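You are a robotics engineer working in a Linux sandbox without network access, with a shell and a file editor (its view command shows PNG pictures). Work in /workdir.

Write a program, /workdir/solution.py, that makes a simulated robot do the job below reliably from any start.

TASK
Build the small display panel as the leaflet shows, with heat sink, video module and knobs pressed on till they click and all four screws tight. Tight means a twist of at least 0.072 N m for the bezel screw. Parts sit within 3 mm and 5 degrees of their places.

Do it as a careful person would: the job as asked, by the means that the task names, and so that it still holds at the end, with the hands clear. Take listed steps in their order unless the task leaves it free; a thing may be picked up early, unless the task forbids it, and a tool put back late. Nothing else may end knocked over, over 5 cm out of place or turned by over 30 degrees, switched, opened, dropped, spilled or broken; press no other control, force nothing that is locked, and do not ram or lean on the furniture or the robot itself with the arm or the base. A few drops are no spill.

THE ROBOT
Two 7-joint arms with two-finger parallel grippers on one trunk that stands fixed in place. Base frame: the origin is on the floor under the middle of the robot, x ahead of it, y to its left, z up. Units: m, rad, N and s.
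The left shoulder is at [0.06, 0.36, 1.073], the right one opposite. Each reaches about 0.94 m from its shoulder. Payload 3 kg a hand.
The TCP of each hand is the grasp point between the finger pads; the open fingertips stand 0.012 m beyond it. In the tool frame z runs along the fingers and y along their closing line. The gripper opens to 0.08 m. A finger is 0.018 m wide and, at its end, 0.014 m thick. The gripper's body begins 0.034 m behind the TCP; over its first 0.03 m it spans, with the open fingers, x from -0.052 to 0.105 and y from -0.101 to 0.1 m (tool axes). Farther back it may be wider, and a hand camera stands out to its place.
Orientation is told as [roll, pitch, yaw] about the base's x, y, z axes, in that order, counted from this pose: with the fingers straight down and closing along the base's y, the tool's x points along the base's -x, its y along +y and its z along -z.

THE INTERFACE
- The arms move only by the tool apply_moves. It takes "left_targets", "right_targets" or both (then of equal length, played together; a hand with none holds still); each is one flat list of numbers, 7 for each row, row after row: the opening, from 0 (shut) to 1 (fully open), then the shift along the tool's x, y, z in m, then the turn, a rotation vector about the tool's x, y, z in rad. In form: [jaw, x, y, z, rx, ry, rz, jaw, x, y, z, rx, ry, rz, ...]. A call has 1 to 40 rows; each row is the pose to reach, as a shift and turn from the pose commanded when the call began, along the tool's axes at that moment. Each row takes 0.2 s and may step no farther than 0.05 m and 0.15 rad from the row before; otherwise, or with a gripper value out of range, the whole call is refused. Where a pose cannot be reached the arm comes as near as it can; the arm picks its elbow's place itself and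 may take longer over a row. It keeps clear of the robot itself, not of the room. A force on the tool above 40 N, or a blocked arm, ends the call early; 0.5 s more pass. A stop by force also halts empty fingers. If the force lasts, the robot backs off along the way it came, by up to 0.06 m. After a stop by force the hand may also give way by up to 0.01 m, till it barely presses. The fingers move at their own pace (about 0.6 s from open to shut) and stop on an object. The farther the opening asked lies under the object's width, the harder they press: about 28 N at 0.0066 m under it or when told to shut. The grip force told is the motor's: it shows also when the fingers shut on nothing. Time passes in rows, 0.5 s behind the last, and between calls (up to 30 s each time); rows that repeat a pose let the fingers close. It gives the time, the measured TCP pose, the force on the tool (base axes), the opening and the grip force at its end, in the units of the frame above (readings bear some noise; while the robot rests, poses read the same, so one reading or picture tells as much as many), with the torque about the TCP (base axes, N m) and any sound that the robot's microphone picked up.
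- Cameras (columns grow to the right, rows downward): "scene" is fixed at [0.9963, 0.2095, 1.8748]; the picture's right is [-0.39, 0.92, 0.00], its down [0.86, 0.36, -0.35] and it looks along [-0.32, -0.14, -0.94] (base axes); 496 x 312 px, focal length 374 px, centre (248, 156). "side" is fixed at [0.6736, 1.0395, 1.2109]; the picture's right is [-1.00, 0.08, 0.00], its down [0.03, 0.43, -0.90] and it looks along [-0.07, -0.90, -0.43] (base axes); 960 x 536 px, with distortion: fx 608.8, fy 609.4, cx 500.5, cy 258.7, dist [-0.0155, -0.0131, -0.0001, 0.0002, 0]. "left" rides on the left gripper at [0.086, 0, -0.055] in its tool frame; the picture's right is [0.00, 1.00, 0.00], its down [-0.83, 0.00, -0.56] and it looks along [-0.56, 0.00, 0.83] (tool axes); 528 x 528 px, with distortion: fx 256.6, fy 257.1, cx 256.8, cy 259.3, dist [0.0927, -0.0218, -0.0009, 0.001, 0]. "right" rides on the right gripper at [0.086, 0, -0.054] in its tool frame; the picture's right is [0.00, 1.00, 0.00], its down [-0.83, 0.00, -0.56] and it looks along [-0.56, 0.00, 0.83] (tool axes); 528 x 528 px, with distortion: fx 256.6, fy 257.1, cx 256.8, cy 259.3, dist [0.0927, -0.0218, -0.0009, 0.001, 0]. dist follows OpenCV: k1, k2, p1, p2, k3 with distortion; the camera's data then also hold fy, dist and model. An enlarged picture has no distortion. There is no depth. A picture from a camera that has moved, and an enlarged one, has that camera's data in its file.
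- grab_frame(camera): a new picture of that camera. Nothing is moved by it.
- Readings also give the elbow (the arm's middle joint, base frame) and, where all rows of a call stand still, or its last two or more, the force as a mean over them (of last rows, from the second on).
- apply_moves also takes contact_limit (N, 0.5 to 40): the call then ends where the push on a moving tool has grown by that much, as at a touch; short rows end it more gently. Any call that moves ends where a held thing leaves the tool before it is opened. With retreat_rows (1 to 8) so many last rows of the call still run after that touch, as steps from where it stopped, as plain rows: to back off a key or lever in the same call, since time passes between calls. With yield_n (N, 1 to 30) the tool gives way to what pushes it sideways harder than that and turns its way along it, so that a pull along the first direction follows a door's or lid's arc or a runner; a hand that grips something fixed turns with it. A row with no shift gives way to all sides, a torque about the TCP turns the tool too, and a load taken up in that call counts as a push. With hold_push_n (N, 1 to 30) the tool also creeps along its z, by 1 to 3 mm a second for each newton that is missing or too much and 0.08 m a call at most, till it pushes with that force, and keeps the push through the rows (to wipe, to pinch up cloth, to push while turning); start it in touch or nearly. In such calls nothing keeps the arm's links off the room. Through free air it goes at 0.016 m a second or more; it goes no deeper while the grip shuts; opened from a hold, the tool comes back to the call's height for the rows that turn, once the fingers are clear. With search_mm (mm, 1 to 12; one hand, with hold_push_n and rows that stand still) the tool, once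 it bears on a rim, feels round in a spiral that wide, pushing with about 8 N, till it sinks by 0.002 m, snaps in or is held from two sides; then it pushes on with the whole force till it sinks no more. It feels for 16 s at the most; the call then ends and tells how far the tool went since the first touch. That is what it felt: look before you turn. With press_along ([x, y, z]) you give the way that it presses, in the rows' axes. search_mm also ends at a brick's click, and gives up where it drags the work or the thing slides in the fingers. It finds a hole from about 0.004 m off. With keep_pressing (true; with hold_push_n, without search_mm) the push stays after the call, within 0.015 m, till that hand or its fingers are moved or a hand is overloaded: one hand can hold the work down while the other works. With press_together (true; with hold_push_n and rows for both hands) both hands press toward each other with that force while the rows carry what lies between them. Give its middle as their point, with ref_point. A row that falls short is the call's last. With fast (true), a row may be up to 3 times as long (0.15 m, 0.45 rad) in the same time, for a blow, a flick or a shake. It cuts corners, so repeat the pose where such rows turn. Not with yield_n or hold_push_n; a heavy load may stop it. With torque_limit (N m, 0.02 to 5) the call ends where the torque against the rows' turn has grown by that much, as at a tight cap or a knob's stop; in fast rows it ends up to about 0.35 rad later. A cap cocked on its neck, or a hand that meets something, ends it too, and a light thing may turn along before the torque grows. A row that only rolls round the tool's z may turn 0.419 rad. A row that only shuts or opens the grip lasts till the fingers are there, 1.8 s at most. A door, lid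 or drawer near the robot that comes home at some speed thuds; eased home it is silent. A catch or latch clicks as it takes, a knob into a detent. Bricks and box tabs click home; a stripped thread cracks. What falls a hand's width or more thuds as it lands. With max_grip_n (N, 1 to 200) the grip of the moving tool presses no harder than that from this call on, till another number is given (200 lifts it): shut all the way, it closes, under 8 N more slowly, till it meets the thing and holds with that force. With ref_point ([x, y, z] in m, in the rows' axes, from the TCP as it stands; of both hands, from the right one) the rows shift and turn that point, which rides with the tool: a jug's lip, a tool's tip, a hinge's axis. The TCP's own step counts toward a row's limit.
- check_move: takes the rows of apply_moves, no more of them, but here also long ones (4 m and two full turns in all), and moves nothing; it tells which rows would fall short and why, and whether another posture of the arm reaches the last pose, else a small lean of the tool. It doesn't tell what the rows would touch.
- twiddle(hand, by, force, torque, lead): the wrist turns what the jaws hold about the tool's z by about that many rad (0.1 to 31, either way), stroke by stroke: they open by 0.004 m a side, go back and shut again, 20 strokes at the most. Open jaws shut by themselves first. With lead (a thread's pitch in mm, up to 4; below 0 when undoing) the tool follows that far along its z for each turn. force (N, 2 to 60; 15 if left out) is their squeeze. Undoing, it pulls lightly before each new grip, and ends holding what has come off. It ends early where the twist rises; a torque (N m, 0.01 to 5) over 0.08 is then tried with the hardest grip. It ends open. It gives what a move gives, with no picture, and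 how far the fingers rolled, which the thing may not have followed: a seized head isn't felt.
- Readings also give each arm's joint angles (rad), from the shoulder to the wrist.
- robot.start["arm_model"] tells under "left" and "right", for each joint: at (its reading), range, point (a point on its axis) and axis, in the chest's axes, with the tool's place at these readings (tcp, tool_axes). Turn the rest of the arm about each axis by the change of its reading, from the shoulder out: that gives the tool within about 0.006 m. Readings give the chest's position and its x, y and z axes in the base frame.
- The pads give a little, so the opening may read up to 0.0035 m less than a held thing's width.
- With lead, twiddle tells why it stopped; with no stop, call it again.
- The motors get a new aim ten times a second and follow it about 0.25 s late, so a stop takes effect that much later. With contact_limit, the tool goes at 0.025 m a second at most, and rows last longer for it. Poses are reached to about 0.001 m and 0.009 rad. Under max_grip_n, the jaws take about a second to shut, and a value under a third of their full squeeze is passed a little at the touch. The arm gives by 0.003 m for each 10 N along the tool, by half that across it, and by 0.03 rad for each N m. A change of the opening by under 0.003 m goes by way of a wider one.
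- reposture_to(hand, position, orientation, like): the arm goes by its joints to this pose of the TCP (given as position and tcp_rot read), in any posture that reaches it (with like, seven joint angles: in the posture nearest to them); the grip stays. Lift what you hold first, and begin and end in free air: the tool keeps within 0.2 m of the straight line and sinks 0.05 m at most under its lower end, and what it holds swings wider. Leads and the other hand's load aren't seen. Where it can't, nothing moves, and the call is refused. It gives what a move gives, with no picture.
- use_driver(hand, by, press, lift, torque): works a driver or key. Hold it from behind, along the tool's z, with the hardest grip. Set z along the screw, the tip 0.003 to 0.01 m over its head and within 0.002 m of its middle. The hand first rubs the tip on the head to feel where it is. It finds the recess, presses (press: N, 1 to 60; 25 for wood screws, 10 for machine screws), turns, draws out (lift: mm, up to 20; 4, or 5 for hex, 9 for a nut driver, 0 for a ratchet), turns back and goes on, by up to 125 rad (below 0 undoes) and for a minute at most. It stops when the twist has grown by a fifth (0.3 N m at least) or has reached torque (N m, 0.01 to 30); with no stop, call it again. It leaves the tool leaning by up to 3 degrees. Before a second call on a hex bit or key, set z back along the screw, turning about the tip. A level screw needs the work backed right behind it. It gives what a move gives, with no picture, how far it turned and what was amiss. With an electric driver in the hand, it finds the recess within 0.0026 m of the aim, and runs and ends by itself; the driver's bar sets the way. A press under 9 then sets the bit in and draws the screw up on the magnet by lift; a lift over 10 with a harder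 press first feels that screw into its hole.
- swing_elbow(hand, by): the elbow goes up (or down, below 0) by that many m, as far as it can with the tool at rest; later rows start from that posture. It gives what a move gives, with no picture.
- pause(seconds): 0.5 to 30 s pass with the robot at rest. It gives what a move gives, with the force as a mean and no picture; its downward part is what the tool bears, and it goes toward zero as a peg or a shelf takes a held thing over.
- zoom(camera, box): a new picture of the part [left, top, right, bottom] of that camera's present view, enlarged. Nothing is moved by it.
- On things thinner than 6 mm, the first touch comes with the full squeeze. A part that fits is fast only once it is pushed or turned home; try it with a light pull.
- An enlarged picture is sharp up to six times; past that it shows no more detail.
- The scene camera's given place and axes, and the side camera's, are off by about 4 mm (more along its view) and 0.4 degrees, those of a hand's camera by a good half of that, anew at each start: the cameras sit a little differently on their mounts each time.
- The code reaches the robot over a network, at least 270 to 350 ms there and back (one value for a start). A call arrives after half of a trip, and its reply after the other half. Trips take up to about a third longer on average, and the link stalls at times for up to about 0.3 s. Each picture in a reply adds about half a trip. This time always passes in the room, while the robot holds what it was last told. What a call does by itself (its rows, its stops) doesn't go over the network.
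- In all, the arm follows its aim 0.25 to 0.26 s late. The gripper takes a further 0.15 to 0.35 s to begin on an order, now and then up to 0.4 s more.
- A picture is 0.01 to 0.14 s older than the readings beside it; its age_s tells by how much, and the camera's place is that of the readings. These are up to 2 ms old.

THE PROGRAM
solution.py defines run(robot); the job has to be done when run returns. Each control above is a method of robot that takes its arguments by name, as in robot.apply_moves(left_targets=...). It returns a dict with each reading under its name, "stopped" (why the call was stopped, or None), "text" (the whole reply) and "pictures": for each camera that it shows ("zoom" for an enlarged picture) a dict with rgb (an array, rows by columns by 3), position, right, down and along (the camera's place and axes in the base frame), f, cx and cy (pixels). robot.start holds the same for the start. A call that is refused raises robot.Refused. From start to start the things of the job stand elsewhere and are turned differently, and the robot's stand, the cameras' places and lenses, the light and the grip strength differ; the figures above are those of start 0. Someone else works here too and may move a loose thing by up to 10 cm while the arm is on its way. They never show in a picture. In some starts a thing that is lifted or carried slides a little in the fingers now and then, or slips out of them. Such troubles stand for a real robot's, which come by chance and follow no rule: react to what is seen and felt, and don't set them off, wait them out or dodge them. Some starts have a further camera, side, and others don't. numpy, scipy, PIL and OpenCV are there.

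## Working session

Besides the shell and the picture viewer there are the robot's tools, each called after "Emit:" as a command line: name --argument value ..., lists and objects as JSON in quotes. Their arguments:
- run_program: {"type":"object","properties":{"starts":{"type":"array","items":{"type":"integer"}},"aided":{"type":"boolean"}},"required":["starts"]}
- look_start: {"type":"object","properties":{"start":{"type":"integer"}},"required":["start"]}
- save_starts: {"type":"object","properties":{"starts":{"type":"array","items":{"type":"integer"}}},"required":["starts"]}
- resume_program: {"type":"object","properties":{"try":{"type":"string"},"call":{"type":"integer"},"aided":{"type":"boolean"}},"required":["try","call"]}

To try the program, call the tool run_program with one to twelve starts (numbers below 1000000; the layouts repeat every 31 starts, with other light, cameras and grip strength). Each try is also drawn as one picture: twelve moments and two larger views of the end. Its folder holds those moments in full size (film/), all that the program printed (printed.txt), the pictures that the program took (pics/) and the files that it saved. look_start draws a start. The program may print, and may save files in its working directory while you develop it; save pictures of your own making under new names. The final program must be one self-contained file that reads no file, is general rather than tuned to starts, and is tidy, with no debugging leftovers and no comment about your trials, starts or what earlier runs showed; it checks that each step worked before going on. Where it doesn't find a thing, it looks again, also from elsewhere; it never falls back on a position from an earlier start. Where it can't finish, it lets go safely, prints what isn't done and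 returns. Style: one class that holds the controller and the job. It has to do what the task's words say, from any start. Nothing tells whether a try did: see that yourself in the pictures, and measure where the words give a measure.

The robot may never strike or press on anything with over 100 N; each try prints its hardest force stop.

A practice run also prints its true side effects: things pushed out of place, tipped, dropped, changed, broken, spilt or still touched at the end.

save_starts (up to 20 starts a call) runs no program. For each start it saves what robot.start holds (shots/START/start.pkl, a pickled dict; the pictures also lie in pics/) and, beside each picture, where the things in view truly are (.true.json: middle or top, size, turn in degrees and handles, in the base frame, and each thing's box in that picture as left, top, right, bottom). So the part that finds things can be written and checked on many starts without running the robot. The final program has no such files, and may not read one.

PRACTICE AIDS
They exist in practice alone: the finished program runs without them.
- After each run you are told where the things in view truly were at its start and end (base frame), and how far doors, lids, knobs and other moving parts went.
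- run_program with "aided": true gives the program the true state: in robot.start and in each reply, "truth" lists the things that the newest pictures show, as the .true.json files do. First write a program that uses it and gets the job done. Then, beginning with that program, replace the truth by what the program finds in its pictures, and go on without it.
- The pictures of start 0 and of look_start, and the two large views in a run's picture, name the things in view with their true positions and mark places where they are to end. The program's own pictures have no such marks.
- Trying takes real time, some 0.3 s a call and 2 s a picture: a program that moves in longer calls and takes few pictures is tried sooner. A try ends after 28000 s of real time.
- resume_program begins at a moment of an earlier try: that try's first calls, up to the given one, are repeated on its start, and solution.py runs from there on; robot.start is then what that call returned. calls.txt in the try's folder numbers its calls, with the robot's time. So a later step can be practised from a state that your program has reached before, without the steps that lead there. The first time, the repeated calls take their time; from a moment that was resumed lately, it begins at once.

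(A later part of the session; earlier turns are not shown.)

```bash
cd /workdir; ls runs/003_start0; cat runs/003_start0/printed.txt; cat > dev/mont.py <<'EOF'
import sys,cv2,numpy as np
def mont(files,out,cols=3,rot=False,size=528,gamma=1.0):
    ims=[]
    for f in files:
        im=cv2.imread(f) if isinstance(f,str) else f
        if im is None: continue
        if rot: im=im[::-1,::-1]
        s=size/max(im.shape[:2]); im=cv2.resize(im,None,fx=s,fy=s,interpolation=cv2.INTER_AREA if s<1 else cv2.INTER_CUBIC)
        if gamma!=1: im=((im/255.)**gamma*255).astype(np.uint8)
        c=np.zeros((size,size,3),np.uint8); c[:im.shape[0],:im.shape[1]]=im[:size,:size]
        if isinstance(f,str): cv2.putText(c,'/'.join(f.split('/')[-3:])[-40:],(3,14),0,0.45,(0,255,255),1)
        ims.append(c)
    while len(ims)%cols: ims.append(np.zeros((size,size,3),np.uint8))
    cv2.imwrite(out,np.vstack([np.hstack(ims[i:i+cols]) for i in range(0,len(ims),cols)]))
if __name__=='__main__':
    import argparse
    a=argparse.ArgumentParser(); a.add_argument('files',nargs='+'); a.add_argument('-o',default='/tmp/m.png'); a.add_argument('-c',type=int,default=3); a.add_argument('-r',action='store_true'); a.add_argument('-s',type=int,default=528); a.add_argument('-g',type=float,default=1.0)
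    a=a.parse_args(); mont(a.files,a.o,a.c,a.r,a.s,a.g)
EOF
cd runs/003_start0; python3 ../../dev/mont.py step[0-5].png -r -o /tmp/m1.png; python3 ../../dev/mont.py step[6-9].png leaf.png -r -o /tmp/m2.png
```

```text
bezel.json
bezel.png
bezel_s.json
bezel_s.png
board.json
board.png
board_s.json
board_s.png
calls.txt
disp.json
disp.png
drv_s.json
drv_s.png
film
film.png
hous.json
hous.png
hous_s.json
hous_s.png
hous_z.json
hous_z.png
hous_z1.json
hous_z1.png
hous_z2.json
hous_z2.png
knob.json
knob.png
leaf.json
leaf.png
pics
printed.txt
rest.json
rest.png
screw.json
screw.png
sink.json
sink.png
small.json
small.png
small2.json
small2.png
solution.py
spb.json
spb.png
speaker.json
speaker.png
step0.json
step0.png
step1.json
step1.png
step2.json
step2.png
step3.json
step3.png
step4.json
step4.png
step5.json
step5.png
step6.json
step6.png
step7.json
step7.png
step8.json
step8.png
step9.json
step9.png
video.json
video.png
```

View /tmp/m1.png

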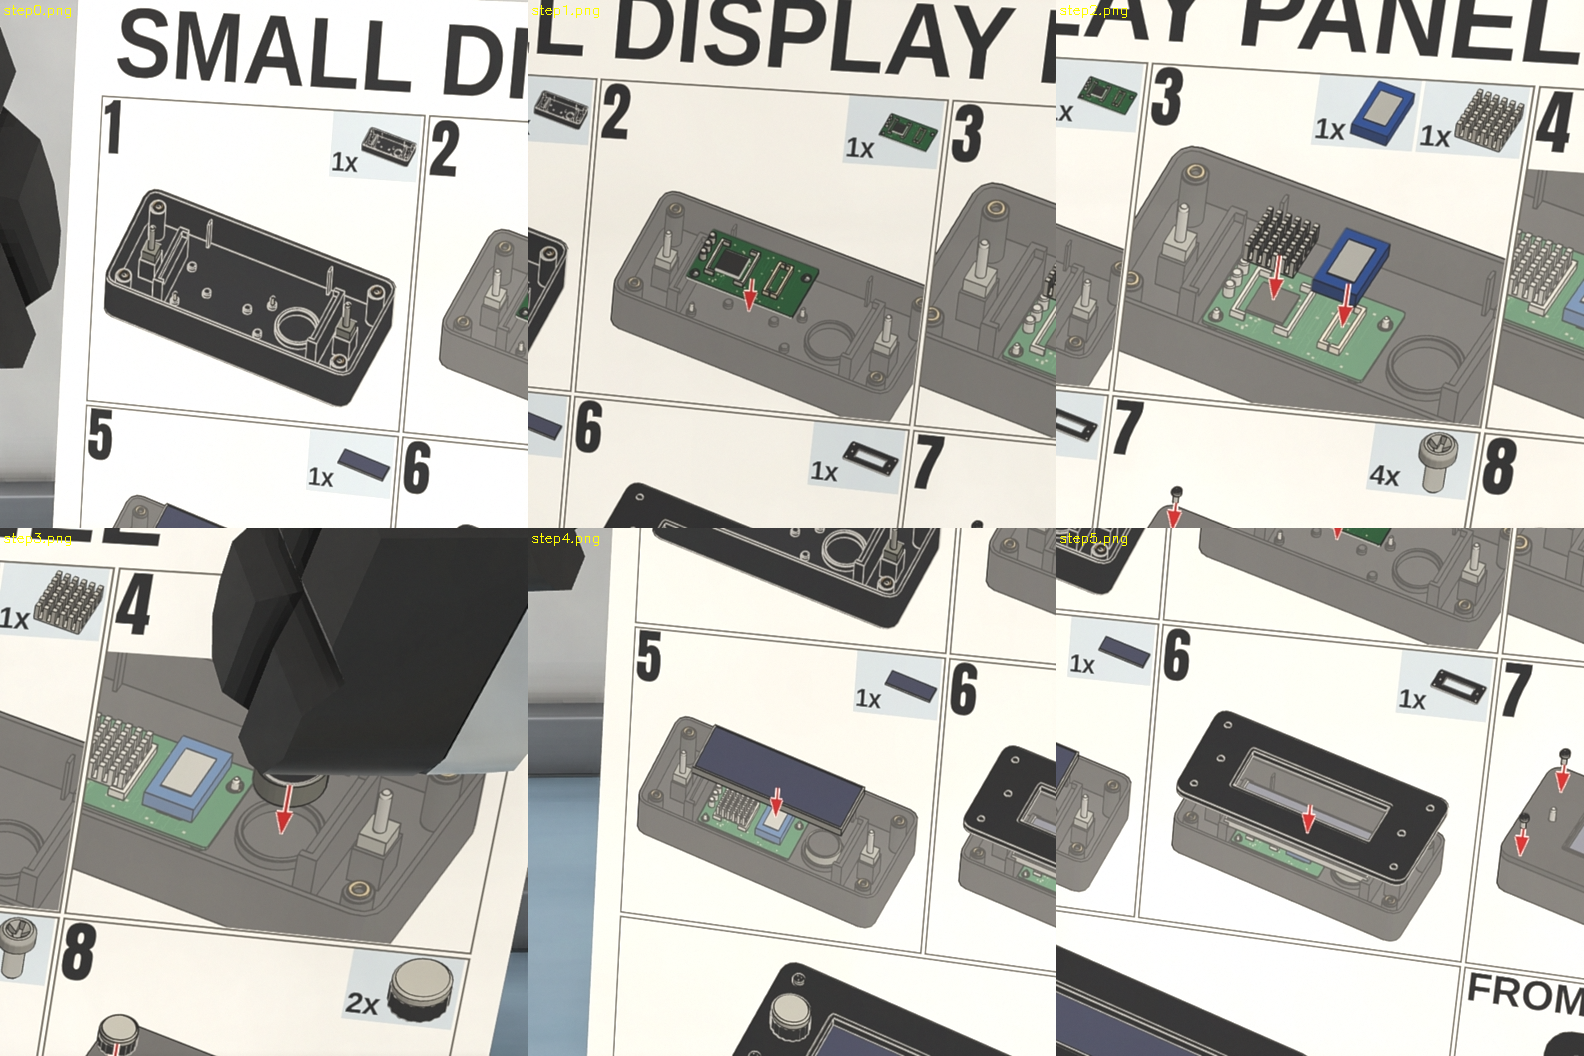

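View /tmp/m2.png

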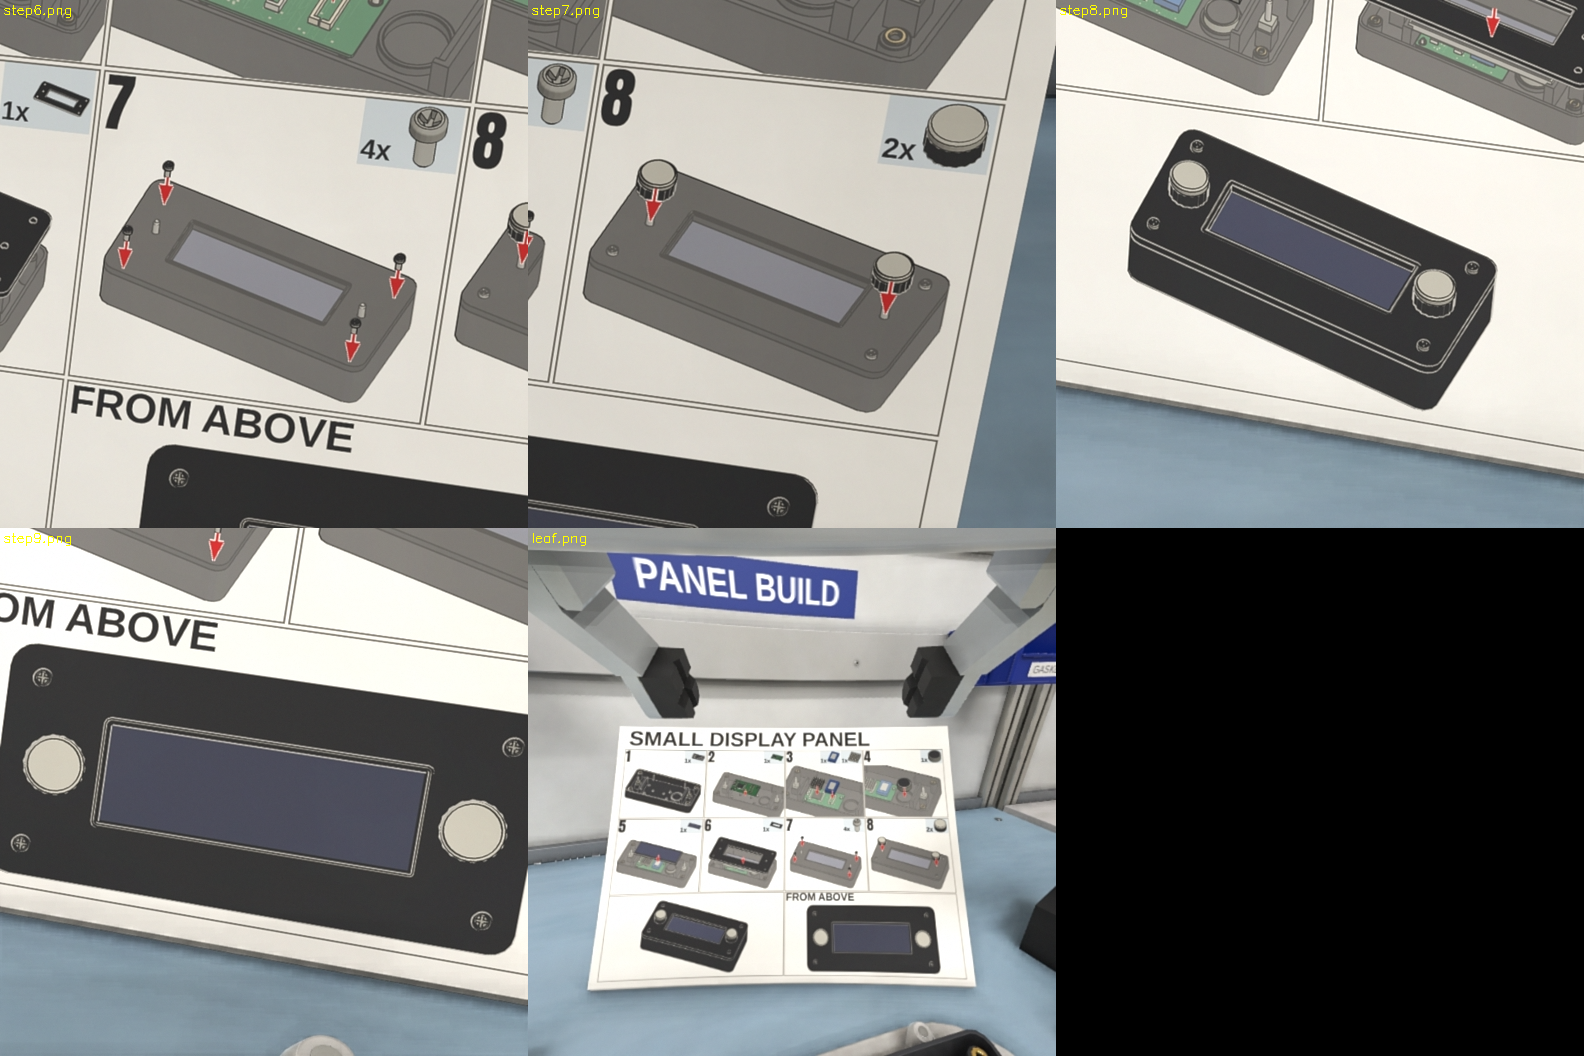

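```bash
cd /workdir/runs/003_start0; python3 ../../dev/mont.py hous_z.png hous_z1.png hous_z2.png board.png disp.png bezel.png -g 0.7 -o /tmp/m1.png; python3 ../../dev/mont.py sink.png knob.png screw.png spb.png speaker.png video.png -g 0.8 -r -o /tmp/m2.png; python3 ../../dev/mont.py bezel_s.png board_s.png hous_s.png drv_s.png -g 0.7 -c 2 -s 760 -o /tmp/m3.png
```

```text
(no output)
```

View /tmp/m1.png

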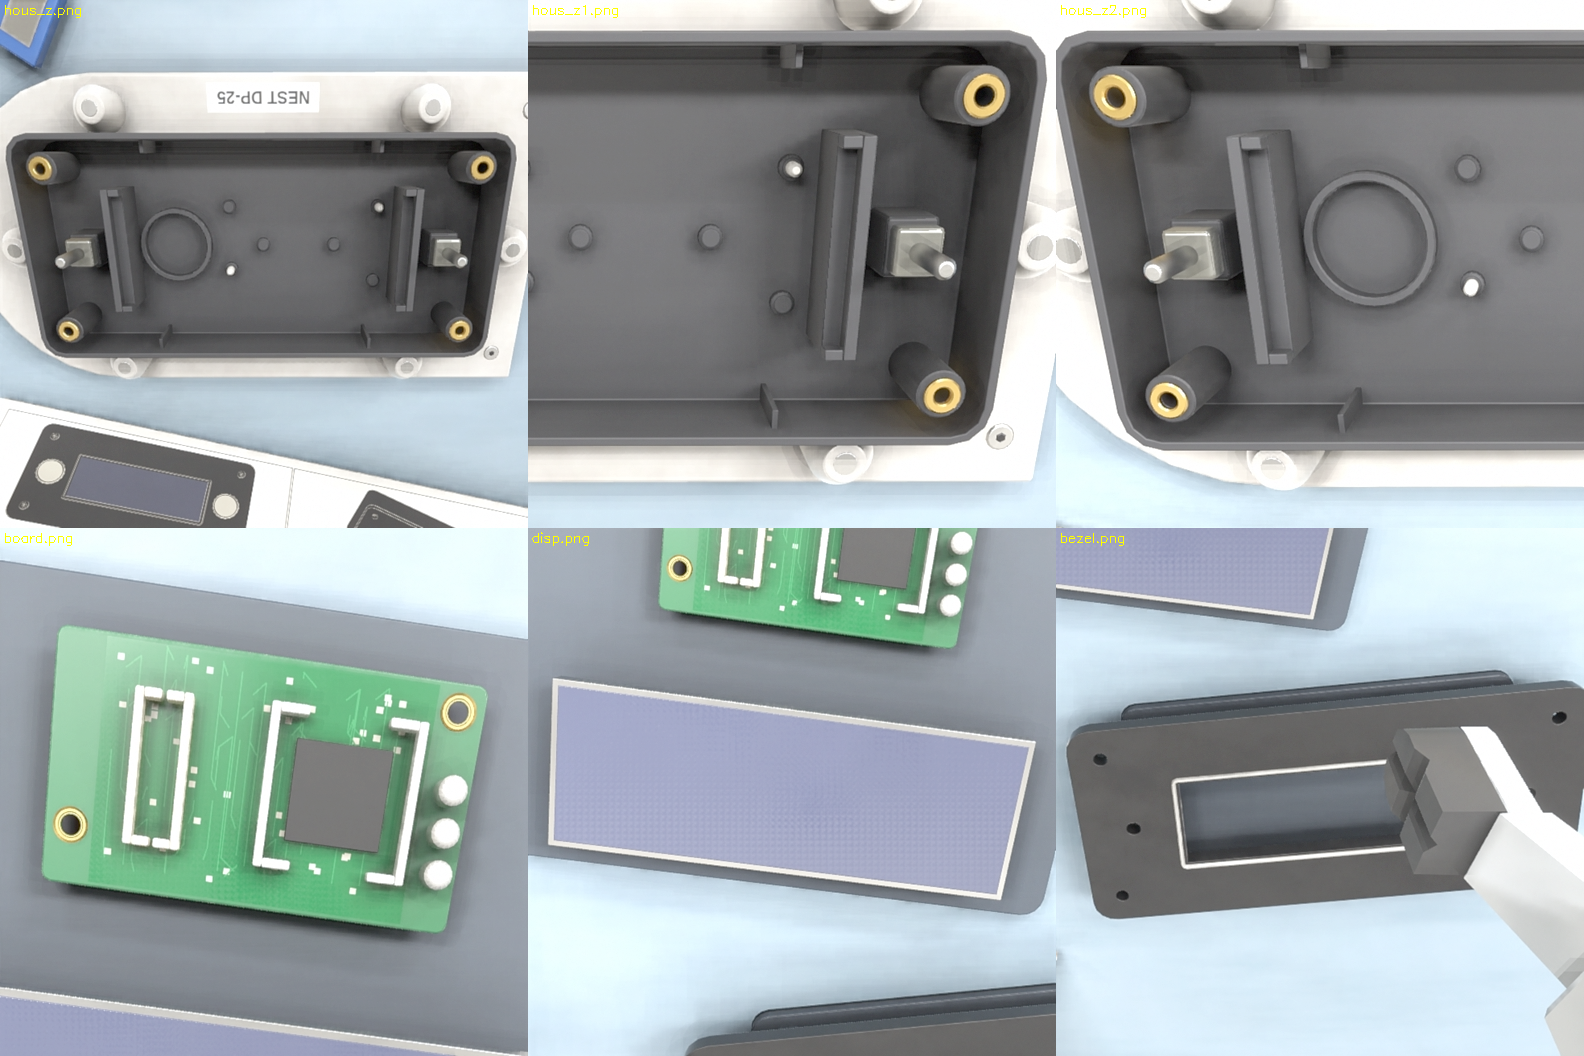

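View /tmp/m2.png

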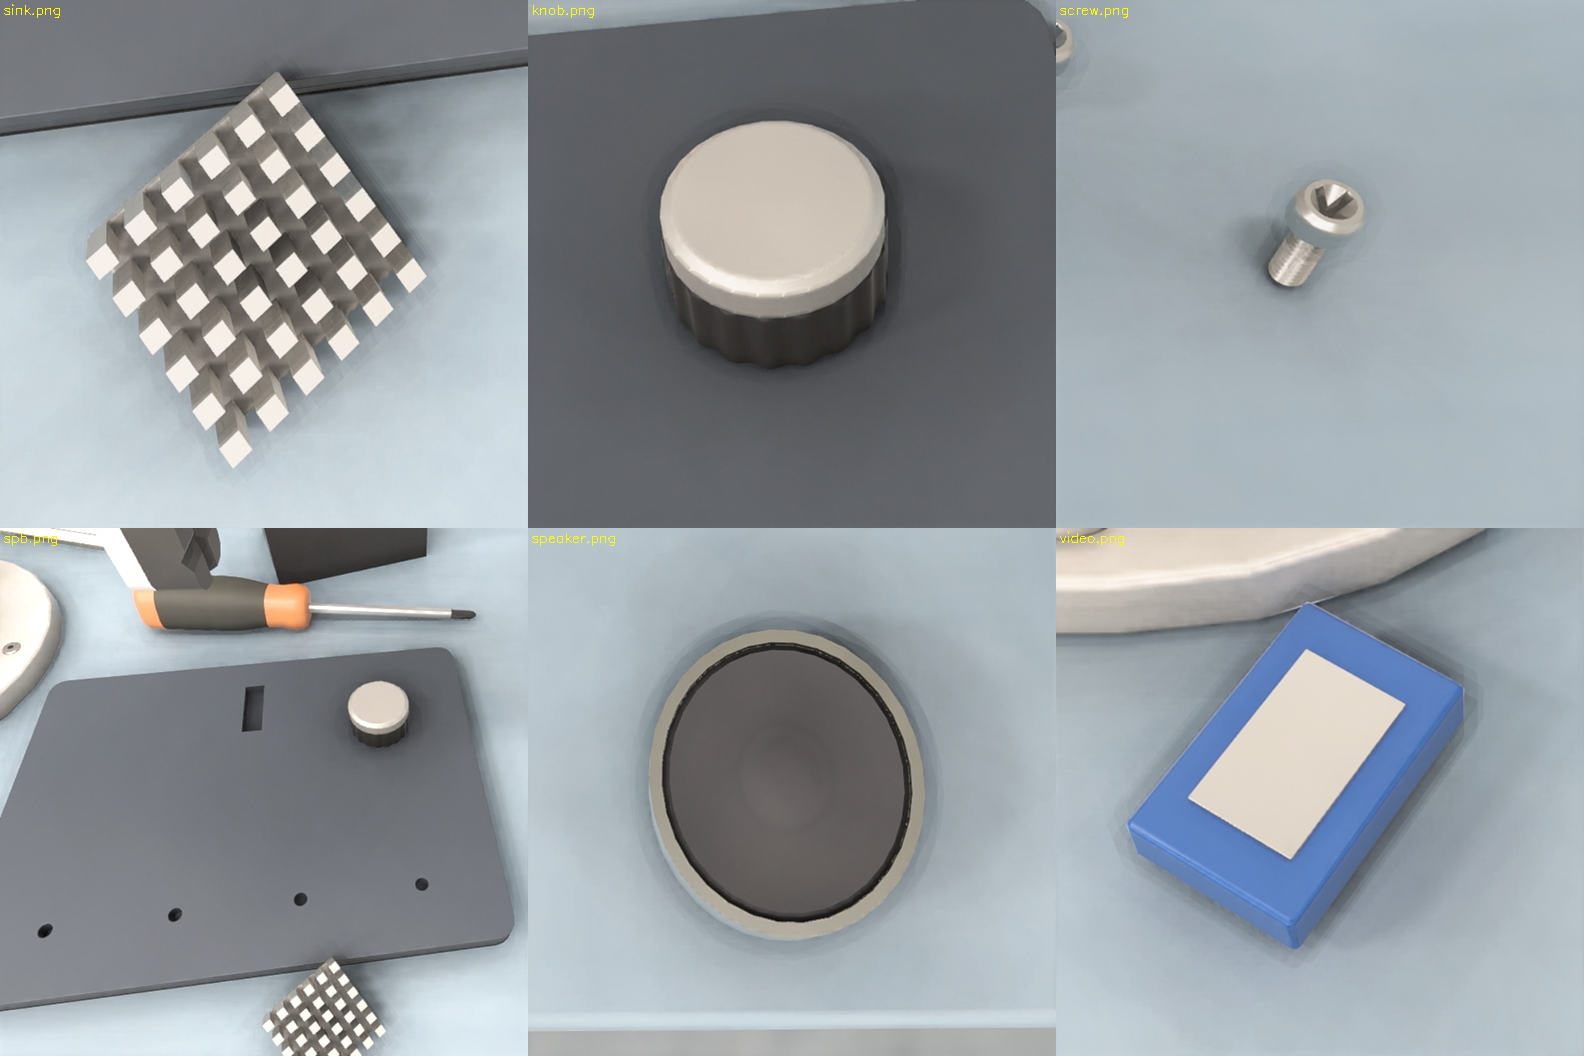

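View /tmp/m3.png

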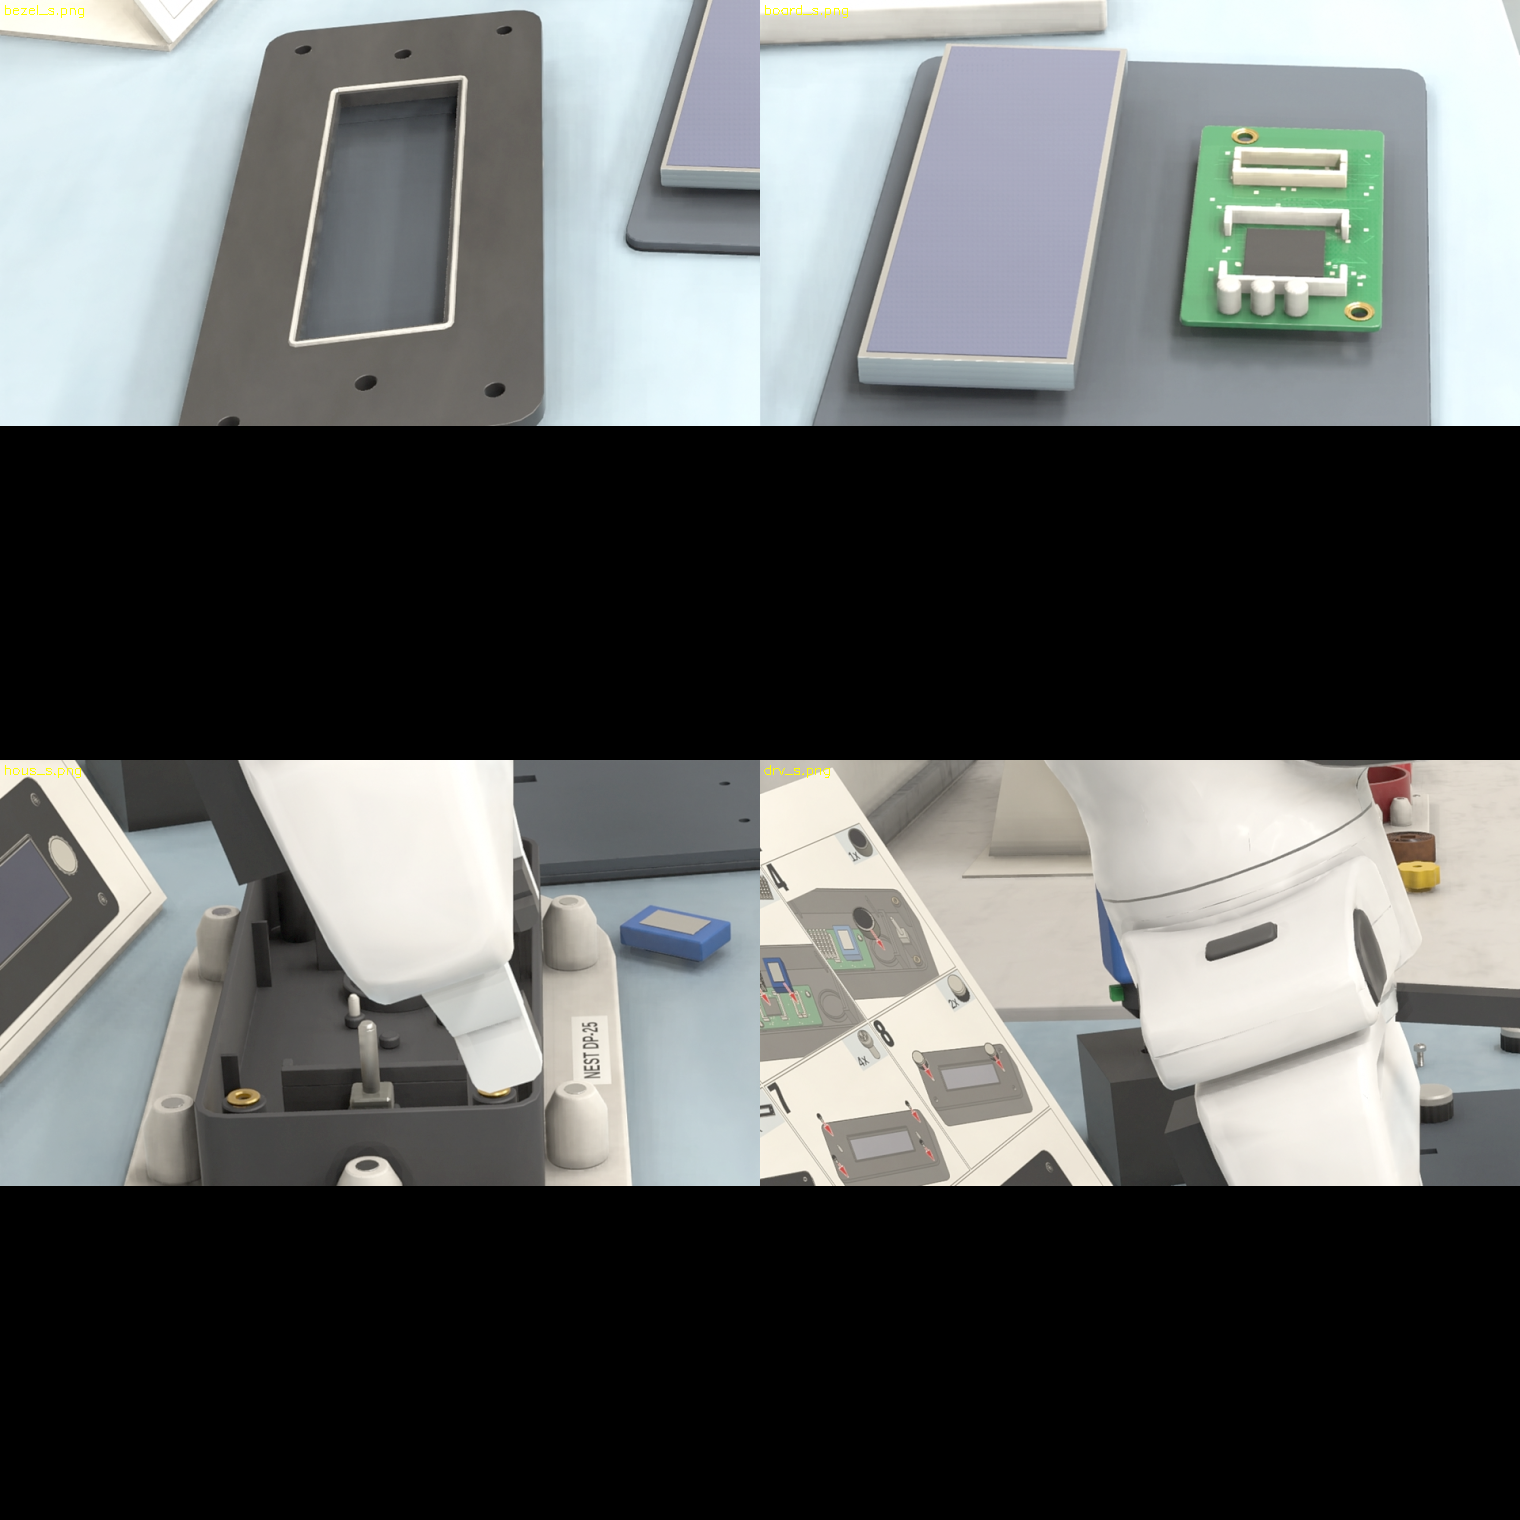

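```bash
cd /workdir; cat > dev/truth.py <<'EOF'
import json,glob
def things(s):
    out=[]
    for f in sorted(glob.glob(f'/workdir/shots/{s}/pics/*.true.json')):
        for t in json.load(open(f))['things']:
            if not any(o['name']==t['name'] and o.get('centre')==t.get('centre') for o in out): out.append(t)
    return out
EOF
python3 - <<'EOF'
import sys; sys.path.insert(0,'dev')
from truth import *
import collections
by=collections.defaultdict(list)
for s in range(20):
    for t in things(s): by[t['name']].append((s,t))
for n,l in by.items():
    print('==',n,len(l),set(tuple(t.get('size',[])) for s,t in l))
    print('  '+'; '.join(f"{s}:{int(t['centre'][0]*1000)},{int(t['centre'][1]*1000)},{int(t['centre'][2]*1000)}"+(f" y{int(t['yaw'])}" if 'yaw' in t and n not in('bezel screw','control knob','round speaker') else '')+(f" T{t['tilt']}" if t.get('tilt') else '') for s,t in l))
print(by[[k for k in by if k.startswith('way')][0]])
EOF
python3 dev/mont.py shots/{1,2,3,4,5,6,7,8,9,10,11,12}/pics/000_scene.png -c 3 -s 496 -o /tmp/m1.png
python3 - <<'EOF'
import cv2,numpy as np
ims=[cv2.imread(f'/workdir/shots/{s}/pics/000_scene.png') for s in range(20)]
print([i.shape for i in ims])
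ims=[cv2.resize(i,(496,312)) for i in ims]
for i,im in enumerate(ims): cv2.putText(im,str(i),(5,25),0,0.8,(0,0,255),2)
cv2.imwrite('/tmp/m1.png',np.vstack([np.hstack(ims[i:i+4]) for i in range(0,20,4)]))
EOF
```

```text
== main board 20 {(0.096, 0.054, 0.011)}
  0:611,381,758 y-98; 1:597,409,758 y-89; 2:560,250,758 y-96; 3:613,341,758 y-90; 4:628,363,758 y-91; 5:608,364,758 y-86; 6:618,404,758 y-92; 7:643,404,758 y-85; 8:543,364,758 y-92; 9:508,350,758 y-87; 10:647,499,758 y-89; 11:610,429,758 y-97; 12:650,324,758 y-91; 13:537,307,758 y-92; 14:597,345,758 y-95; 15:539,406,758 y-91; 16:627,288,758 y-91; 17:542,455,758 y-95; 18:565,249,758 y-80; 19:562,508,758 y-85
== round speaker 20 {(0.034, 0.034, 0.015)}
  0:551,-69,747; 1:674,-82,747; 2:511,-254,747; 3:595,-355,758; 4:552,-465,747; 5:607,-407,755 T33; 6:621,26,747; 7:678,-107,747; 8:495,-298,747; 9:446,-280,747; 10:603,-257,747; 11:544,-138,747; 12:622,-139,747; 13:582,-341,758; 14:684,-259,758; 15:590,-348,758; 16:627,-488,747; 17:682,-391,747; 18:550,-147,747; 19:675,-176,758
== display module 20 {(0.156, 0.056, 0.01)}
  0:690,371,758 y-98; 1:677,410,758 y-89; 2:639,242,758 y-96; 3:693,342,758 y-90; 4:708,361,758 y-91; 5:687,371,758 y-86; 6:698,401,758 y-92; 7:722,411,758 y-85; 8:623,361,758 y-92; 9:588,355,758 y-87; 10:727,500,758 y-89; 11:689,420,758 y-97; 12:730,323,758 y-91; 13:617,304,758 y-92; 14:677,339,758 y-95; 15:619,405,758 y-91; 16:707,286,758 y-91; 17:622,448,758 y-95; 18:644,263,758 y-80; 19:641,516,758 y-85
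== panel bezel 20 {(0.25, 0.116, 0.007)}
  0:830,459,762 y-84; 1:818,398,762 y-100; 2:803,295,762 y-100; 3:820,359,762 y-84; 4:850,314,762 y-87; 5:869,407,762 y-78; 6:837,467,762 y-87; 7:861,404,762 y-82; 8:745,331,762 y-92; 9:733,306,762 y-81; 10:888,424,762 y-101; 11:878,455,762 y-109; 12:859,349,762 y-85; 13:756,357,762 y-84; 14:861,360,762 y-114; 15:793,426,762 y-86; 16:825,360,762 y-89; 17:781,379,762 y-86; 18:789,252,762 y-86; 19:825,499,762 y-84
== heat sink 20 {(0.03, 0.03, 0.013)}
  0:561,-269,752 y-49 T24; 1:607,62,746 y113; 2:577,-220,746 y-115; 3:571,26,746 y-56; 4:865,-38,746 y-167; 5:566,-59,746 y-129; 6:856,-91,746 y136; 7:607,77,746 y-106; 8:571,-104,746 y-25; 9:488,-524,746 y-106; 10:635,-9,746 y-100; 11:567,-237,754 y-7 T32; 12:624,-75,746 y68; 13:526,-6,746 y-160; 14:719,-551,746 y-25; 15:709,-415,746 y84; 16:549,-395,746 y117; 17:541,-2,746 y64; 18:847,-52,746 y114; 19:524,152,746 y161
== video module 20 {(0.026, 0.04, 0.014)}
  0:631,-30,747 y-123; 1:639,-442,747 y77; 2:512,-546,747 y-161; 3:552,-170,747 y-40; 4:619,-124,747 y-140; 5:631,-172,748 y91 T32; 6:613,-47,747 y108; 7:753,-240,753 y-90; 8:788,-128,747 y157; 9:703,-539,747 y-74; 10:716,-73,749 y-90 T34; 11:635,-38,747 y36; 12:616,-240,748 y-176 T28; 13:539,-514,747 y94; 14:546,-402,747 y157; 15:526,-410,747 y134; 16:568,-87,747 y171; 17:655,-107,747 y170; 18:830,-246,747 y51; 19:546,-2,747 y-130
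== bezel screw 79 {(0.009, 0.009, 0.016)}
  0:701,-425,748; 0:557,61,748; 0:730,-394,748; 0:554,-379,748; 1:541,-187,748; 1:650,45,748; 1:549,-7,748; 1:678,-379,748; 2:520,-69,748; 2:536,-148,748; 2:592,-93,748; 2:481,-385,748; 3:616,17,748; 3:567,-24,748; 3:748,-463,748; 3:775,-477,748; 4:546,-166,748; 4:572,-105,748; 4:815,-493,748; 4:538,-70,748; 5:566,81,748; 5:736,-149,743 T78; 5:559,-227,748; 5:653,-63,748; 6:574,-105,748; 6:729,-424,748; 6:662,-467,748; 6:764,-285,748; 7:686,85,748; 7:603,-313,748; 7:759,-379,748; 7:709,-399,748; 8:590,25,748; 8:535,8,748; 8:499,-77,748; 8:734,-463,748; 9:755,-106,748; 9:455,-402,748; 9:451,-349,748; 9:447,-469,748; 10:585,-59,748; 10:604,-353,748; 10:597,-166,748; 10:684,95,748; 11:537,-29,748; 11:852,-86,748; 11:648,148,743 T78; 11:856,-359,748; 12:723,-437,748; 12:812,-303,748; 12:590,-189,748; 12:627,-427,748; 13:661,-477,748; 13:550,-82,748; 13:523,-167,748; 13:725,-492,748; 14:625,-105,748; 14:585,-135,748; 14:569,-192,748; 14:619,-530,748; 15:578,-42,748; 15:819,6,748; 15:637,-81,748; 15:503,-234,748; 16:597,-43,748; 16:551,-145,748; 16:758,-537,748; 16:647,-63,748; 17:501,-258,748; 17:599,-4,748; 17:561,-443,748; 17:591,-398,748; 18:493,-115,748; 18:520,-259,748; 18:718,-249,748; 18:640,-264,748; 19:703,-370,748; 19:788,-317,748; 19:495,-171,748
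== control knob 40 {(0.03, 0.03, 0.018)}
  0:693,-285,760; 0:628,-463,749; 1:604,-222,760; 1:614,-43,749; 2:666,-299,760; 2:716,-531,749; 3:661,-314,760; 3:666,-129,749; 4:544,-309,749; 4:699,-407,760; 5:659,-272,760; 5:570,-481,749; 6:895,85,749; 6:733,-115,749; 7:655,22,749; 7:850,-99,749; 8:639,-437,749; 8:518,-132,749; 9:482,-173,749; 9:505,-257,760; 10:649,164,749; 10:887,-340,749; 11:572,-67,749; 11:649,-384,749; 12:875,-158,749; 12:667,-497,749; 13:854,29,749; 13:564,-155,749; 14:601,12,749; 14:726,-426,760; 15:557,90,749; 15:555,6,749; 16:867,68,749; 16:638,-430,760; 17:563,-83,749; 17:489,-388,749; 18:656,-382,760; 18:541,-446,760; 19:541,-344,749; 19:516,-114,756 T33
== display rest 17 {(0.2, 0.16, 0.013)}
  0:650,376,746 y-98; 1:637,409,746 y-89; 2:599,246,746 y-96; 3:653,341,746 y-90; 4:668,362,746 y-91; 6:658,403,746 y-92; 7:682,407,746 y-85; 8:583,362,746 y-92; 9:548,352,746 y-87; 10:687,500,746 y-89; 11:649,425,746 y-97; 12:690,324,746 y-91; 13:577,306,746 y-92; 14:637,342,746 y-95; 16:667,287,746 y-91; 18:605,256,746 y-80; 19:602,512,746 y-85
== small parts board 18 {(0.22, 0.16, 0.011)}
  0:657,-224,745 y-83; 1:655,-240,745 y-90; 2:605,-390,745 y-90; 3:655,-290,745 y-90; 4:655,-340,745 y-90; 5:655,-290,745 y-90; 6:655,-240,745 y-90; 7:705,-240,745 y-90; 8:600,-281,745 y-87; 9:561,-341,745 y-89; 11:655,-240,745 y-90; 12:705,-290,745 y-90; 13:590,-329,745 y-88; 14:655,-340,745 y-90; 15:605,-240,745 y-90; 16:655,-340,745 y-90; 17:605,-240,745 y-90; 19:605,-190,745 y-90
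== panel housing 10 {(0.25, 0.116, 0.06)}
  0:745,90,784 y-90; 4:745,-10,784 y-90; 5:745,40,784 y-90; 6:745,90,784 y-90; 10:795,140,784 y-90; 12:795,40,784 y-90; 13:695,-10,784 y-90; 16:745,-10,784 y-90; 17:695,90,784 y-90; 19:695,140,784 y-90
== electric cross screwdriver 13 {(0.042, 0.042, 0.134)}
  0:864,-252,899 y-71; 1:920,-207,899 y-82; 2:831,-341,899 y-75; 5:893,-276,899 y-104; 7:937,-111,899 y-86; 8:814,-308,899 y-83; 9:782,-187,899 y-90; 11:860,-191,899 y-78; 14:869,-271,899 y-104; 15:872,-210,899 y-118; 17:834,-234,899 y-103; 18:845,-393,899 y-76; 19:856,-188,899 y-95
== bezel rest 8 {(0.2, 0.11, 0.019)}
  1:818,398,749 y-100; 2:803,295,749 y-100; 3:820,359,749 y-84; 10:888,424,749 y-101; 12:859,349,749 y-85; 13:756,357,749 y-84; 16:825,360,749 y-89; 18:789,252,749 y-86
== cross screwdriver 6 {(0.204, 0.034, 0.031)}
  3:799,-268,755 y-97; 4:831,-284,755 y-99; 6:838,-253,755 y-109; 7:840,-241,755 y-79; 14:786,-328,755 y-91; 19:732,-190,755 y-90
== way bar (green end pushed in: it drives in; red: o 7 {()}
  5:888,-275,848; 8:809,-308,848; 9:777,-187,848; 11:856,-191,848; 15:868,-208,848; 17:829,-233,848; 18:841,-394,848
== electric cross screwdriver shaft 1 {()}
  15:873,-211,795
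[(5, {'name': 'way bar (green end pushed in: it drives in; red: o', 'centre': [0.888, -0.275, 0.848], 'moves': 'slides', 'axis': [-0.97, 0.24, -0.01], 'now': 0.005, 'shut_open': [-0.005, 0.005]}), (8, {'name': 'way bar (green end pushed in: it drives in; red: o', 'centre': [0.809, -0.308, 0.848], 'moves': 'slides', 'axis': [-0.99, -0.12, -0.01], 'now': 0.005, 'shut_open': [-0.005, 0.005]}), (9, {'name': 'way bar (green end pushed in: it drives in; red: o', 'centre': [0.777, -0.187, 0.848], 'moves': 'slides', 'axis': [-1.0, 0.0, -0.01], 'now': 0.005, 'shut_open': [-0.005, 0.005], 'box': [-15, 323, 14, 349]}), (11, {'name': 'way bar (green end pushed in: it drives in; red: o', 'centre': [0.856, -0.191, 0.848], 'moves': 'slides', 'axis': [-0.98, -0.21, -0.01], 'now': 0.005, 'shut_open': [-0.005, 0.005]}), (15, {'name': 'way bar (green end pushed in: it drives in; red: o', 'centre': [0.868, -0.208, 0.848], 'moves': 'slides', 'axis': [-0.88, 0.47, -0.01], 'now': 0.005, 'shut_open': [-0.005, 0.005]}), (17, {'name': 'way bar (green end pushed in: it drives in; red: o', 'centre': [0.829, -0.233, 0.848], 'moves': 'slides', 'axis': [-0.98, 0.22, -0.01], 'now': 0.005, 'shut_open': [-0.005, 0.005]}), (18, {'name': 'way bar (green end pushed in: it drives in; red: o', 'centre': [0.841, -0.394, 0.848], 'moves': 'slides', 'axis': [-0.97, -0.24, -0.01], 'now': 0.005, 'shut_open': [-0.005, 0.005]})]
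[(312, 496, 3), (312, 496, 3), (312, 496, 3), (312, 496, 3), (312, 496, 3), (312, 496, 3), (312, 496, 3), (312, 496, 3), (312, 496, 3), (312, 496, 3), (312, 496, 3), (312, 496, 3), (312, 496, 3), (312, 496, 3), (312, 496, 3), (312, 496, 3), (312, 496, 3), (312, 496, 3), (312, 496, 3), (312, 496, 3)]
```

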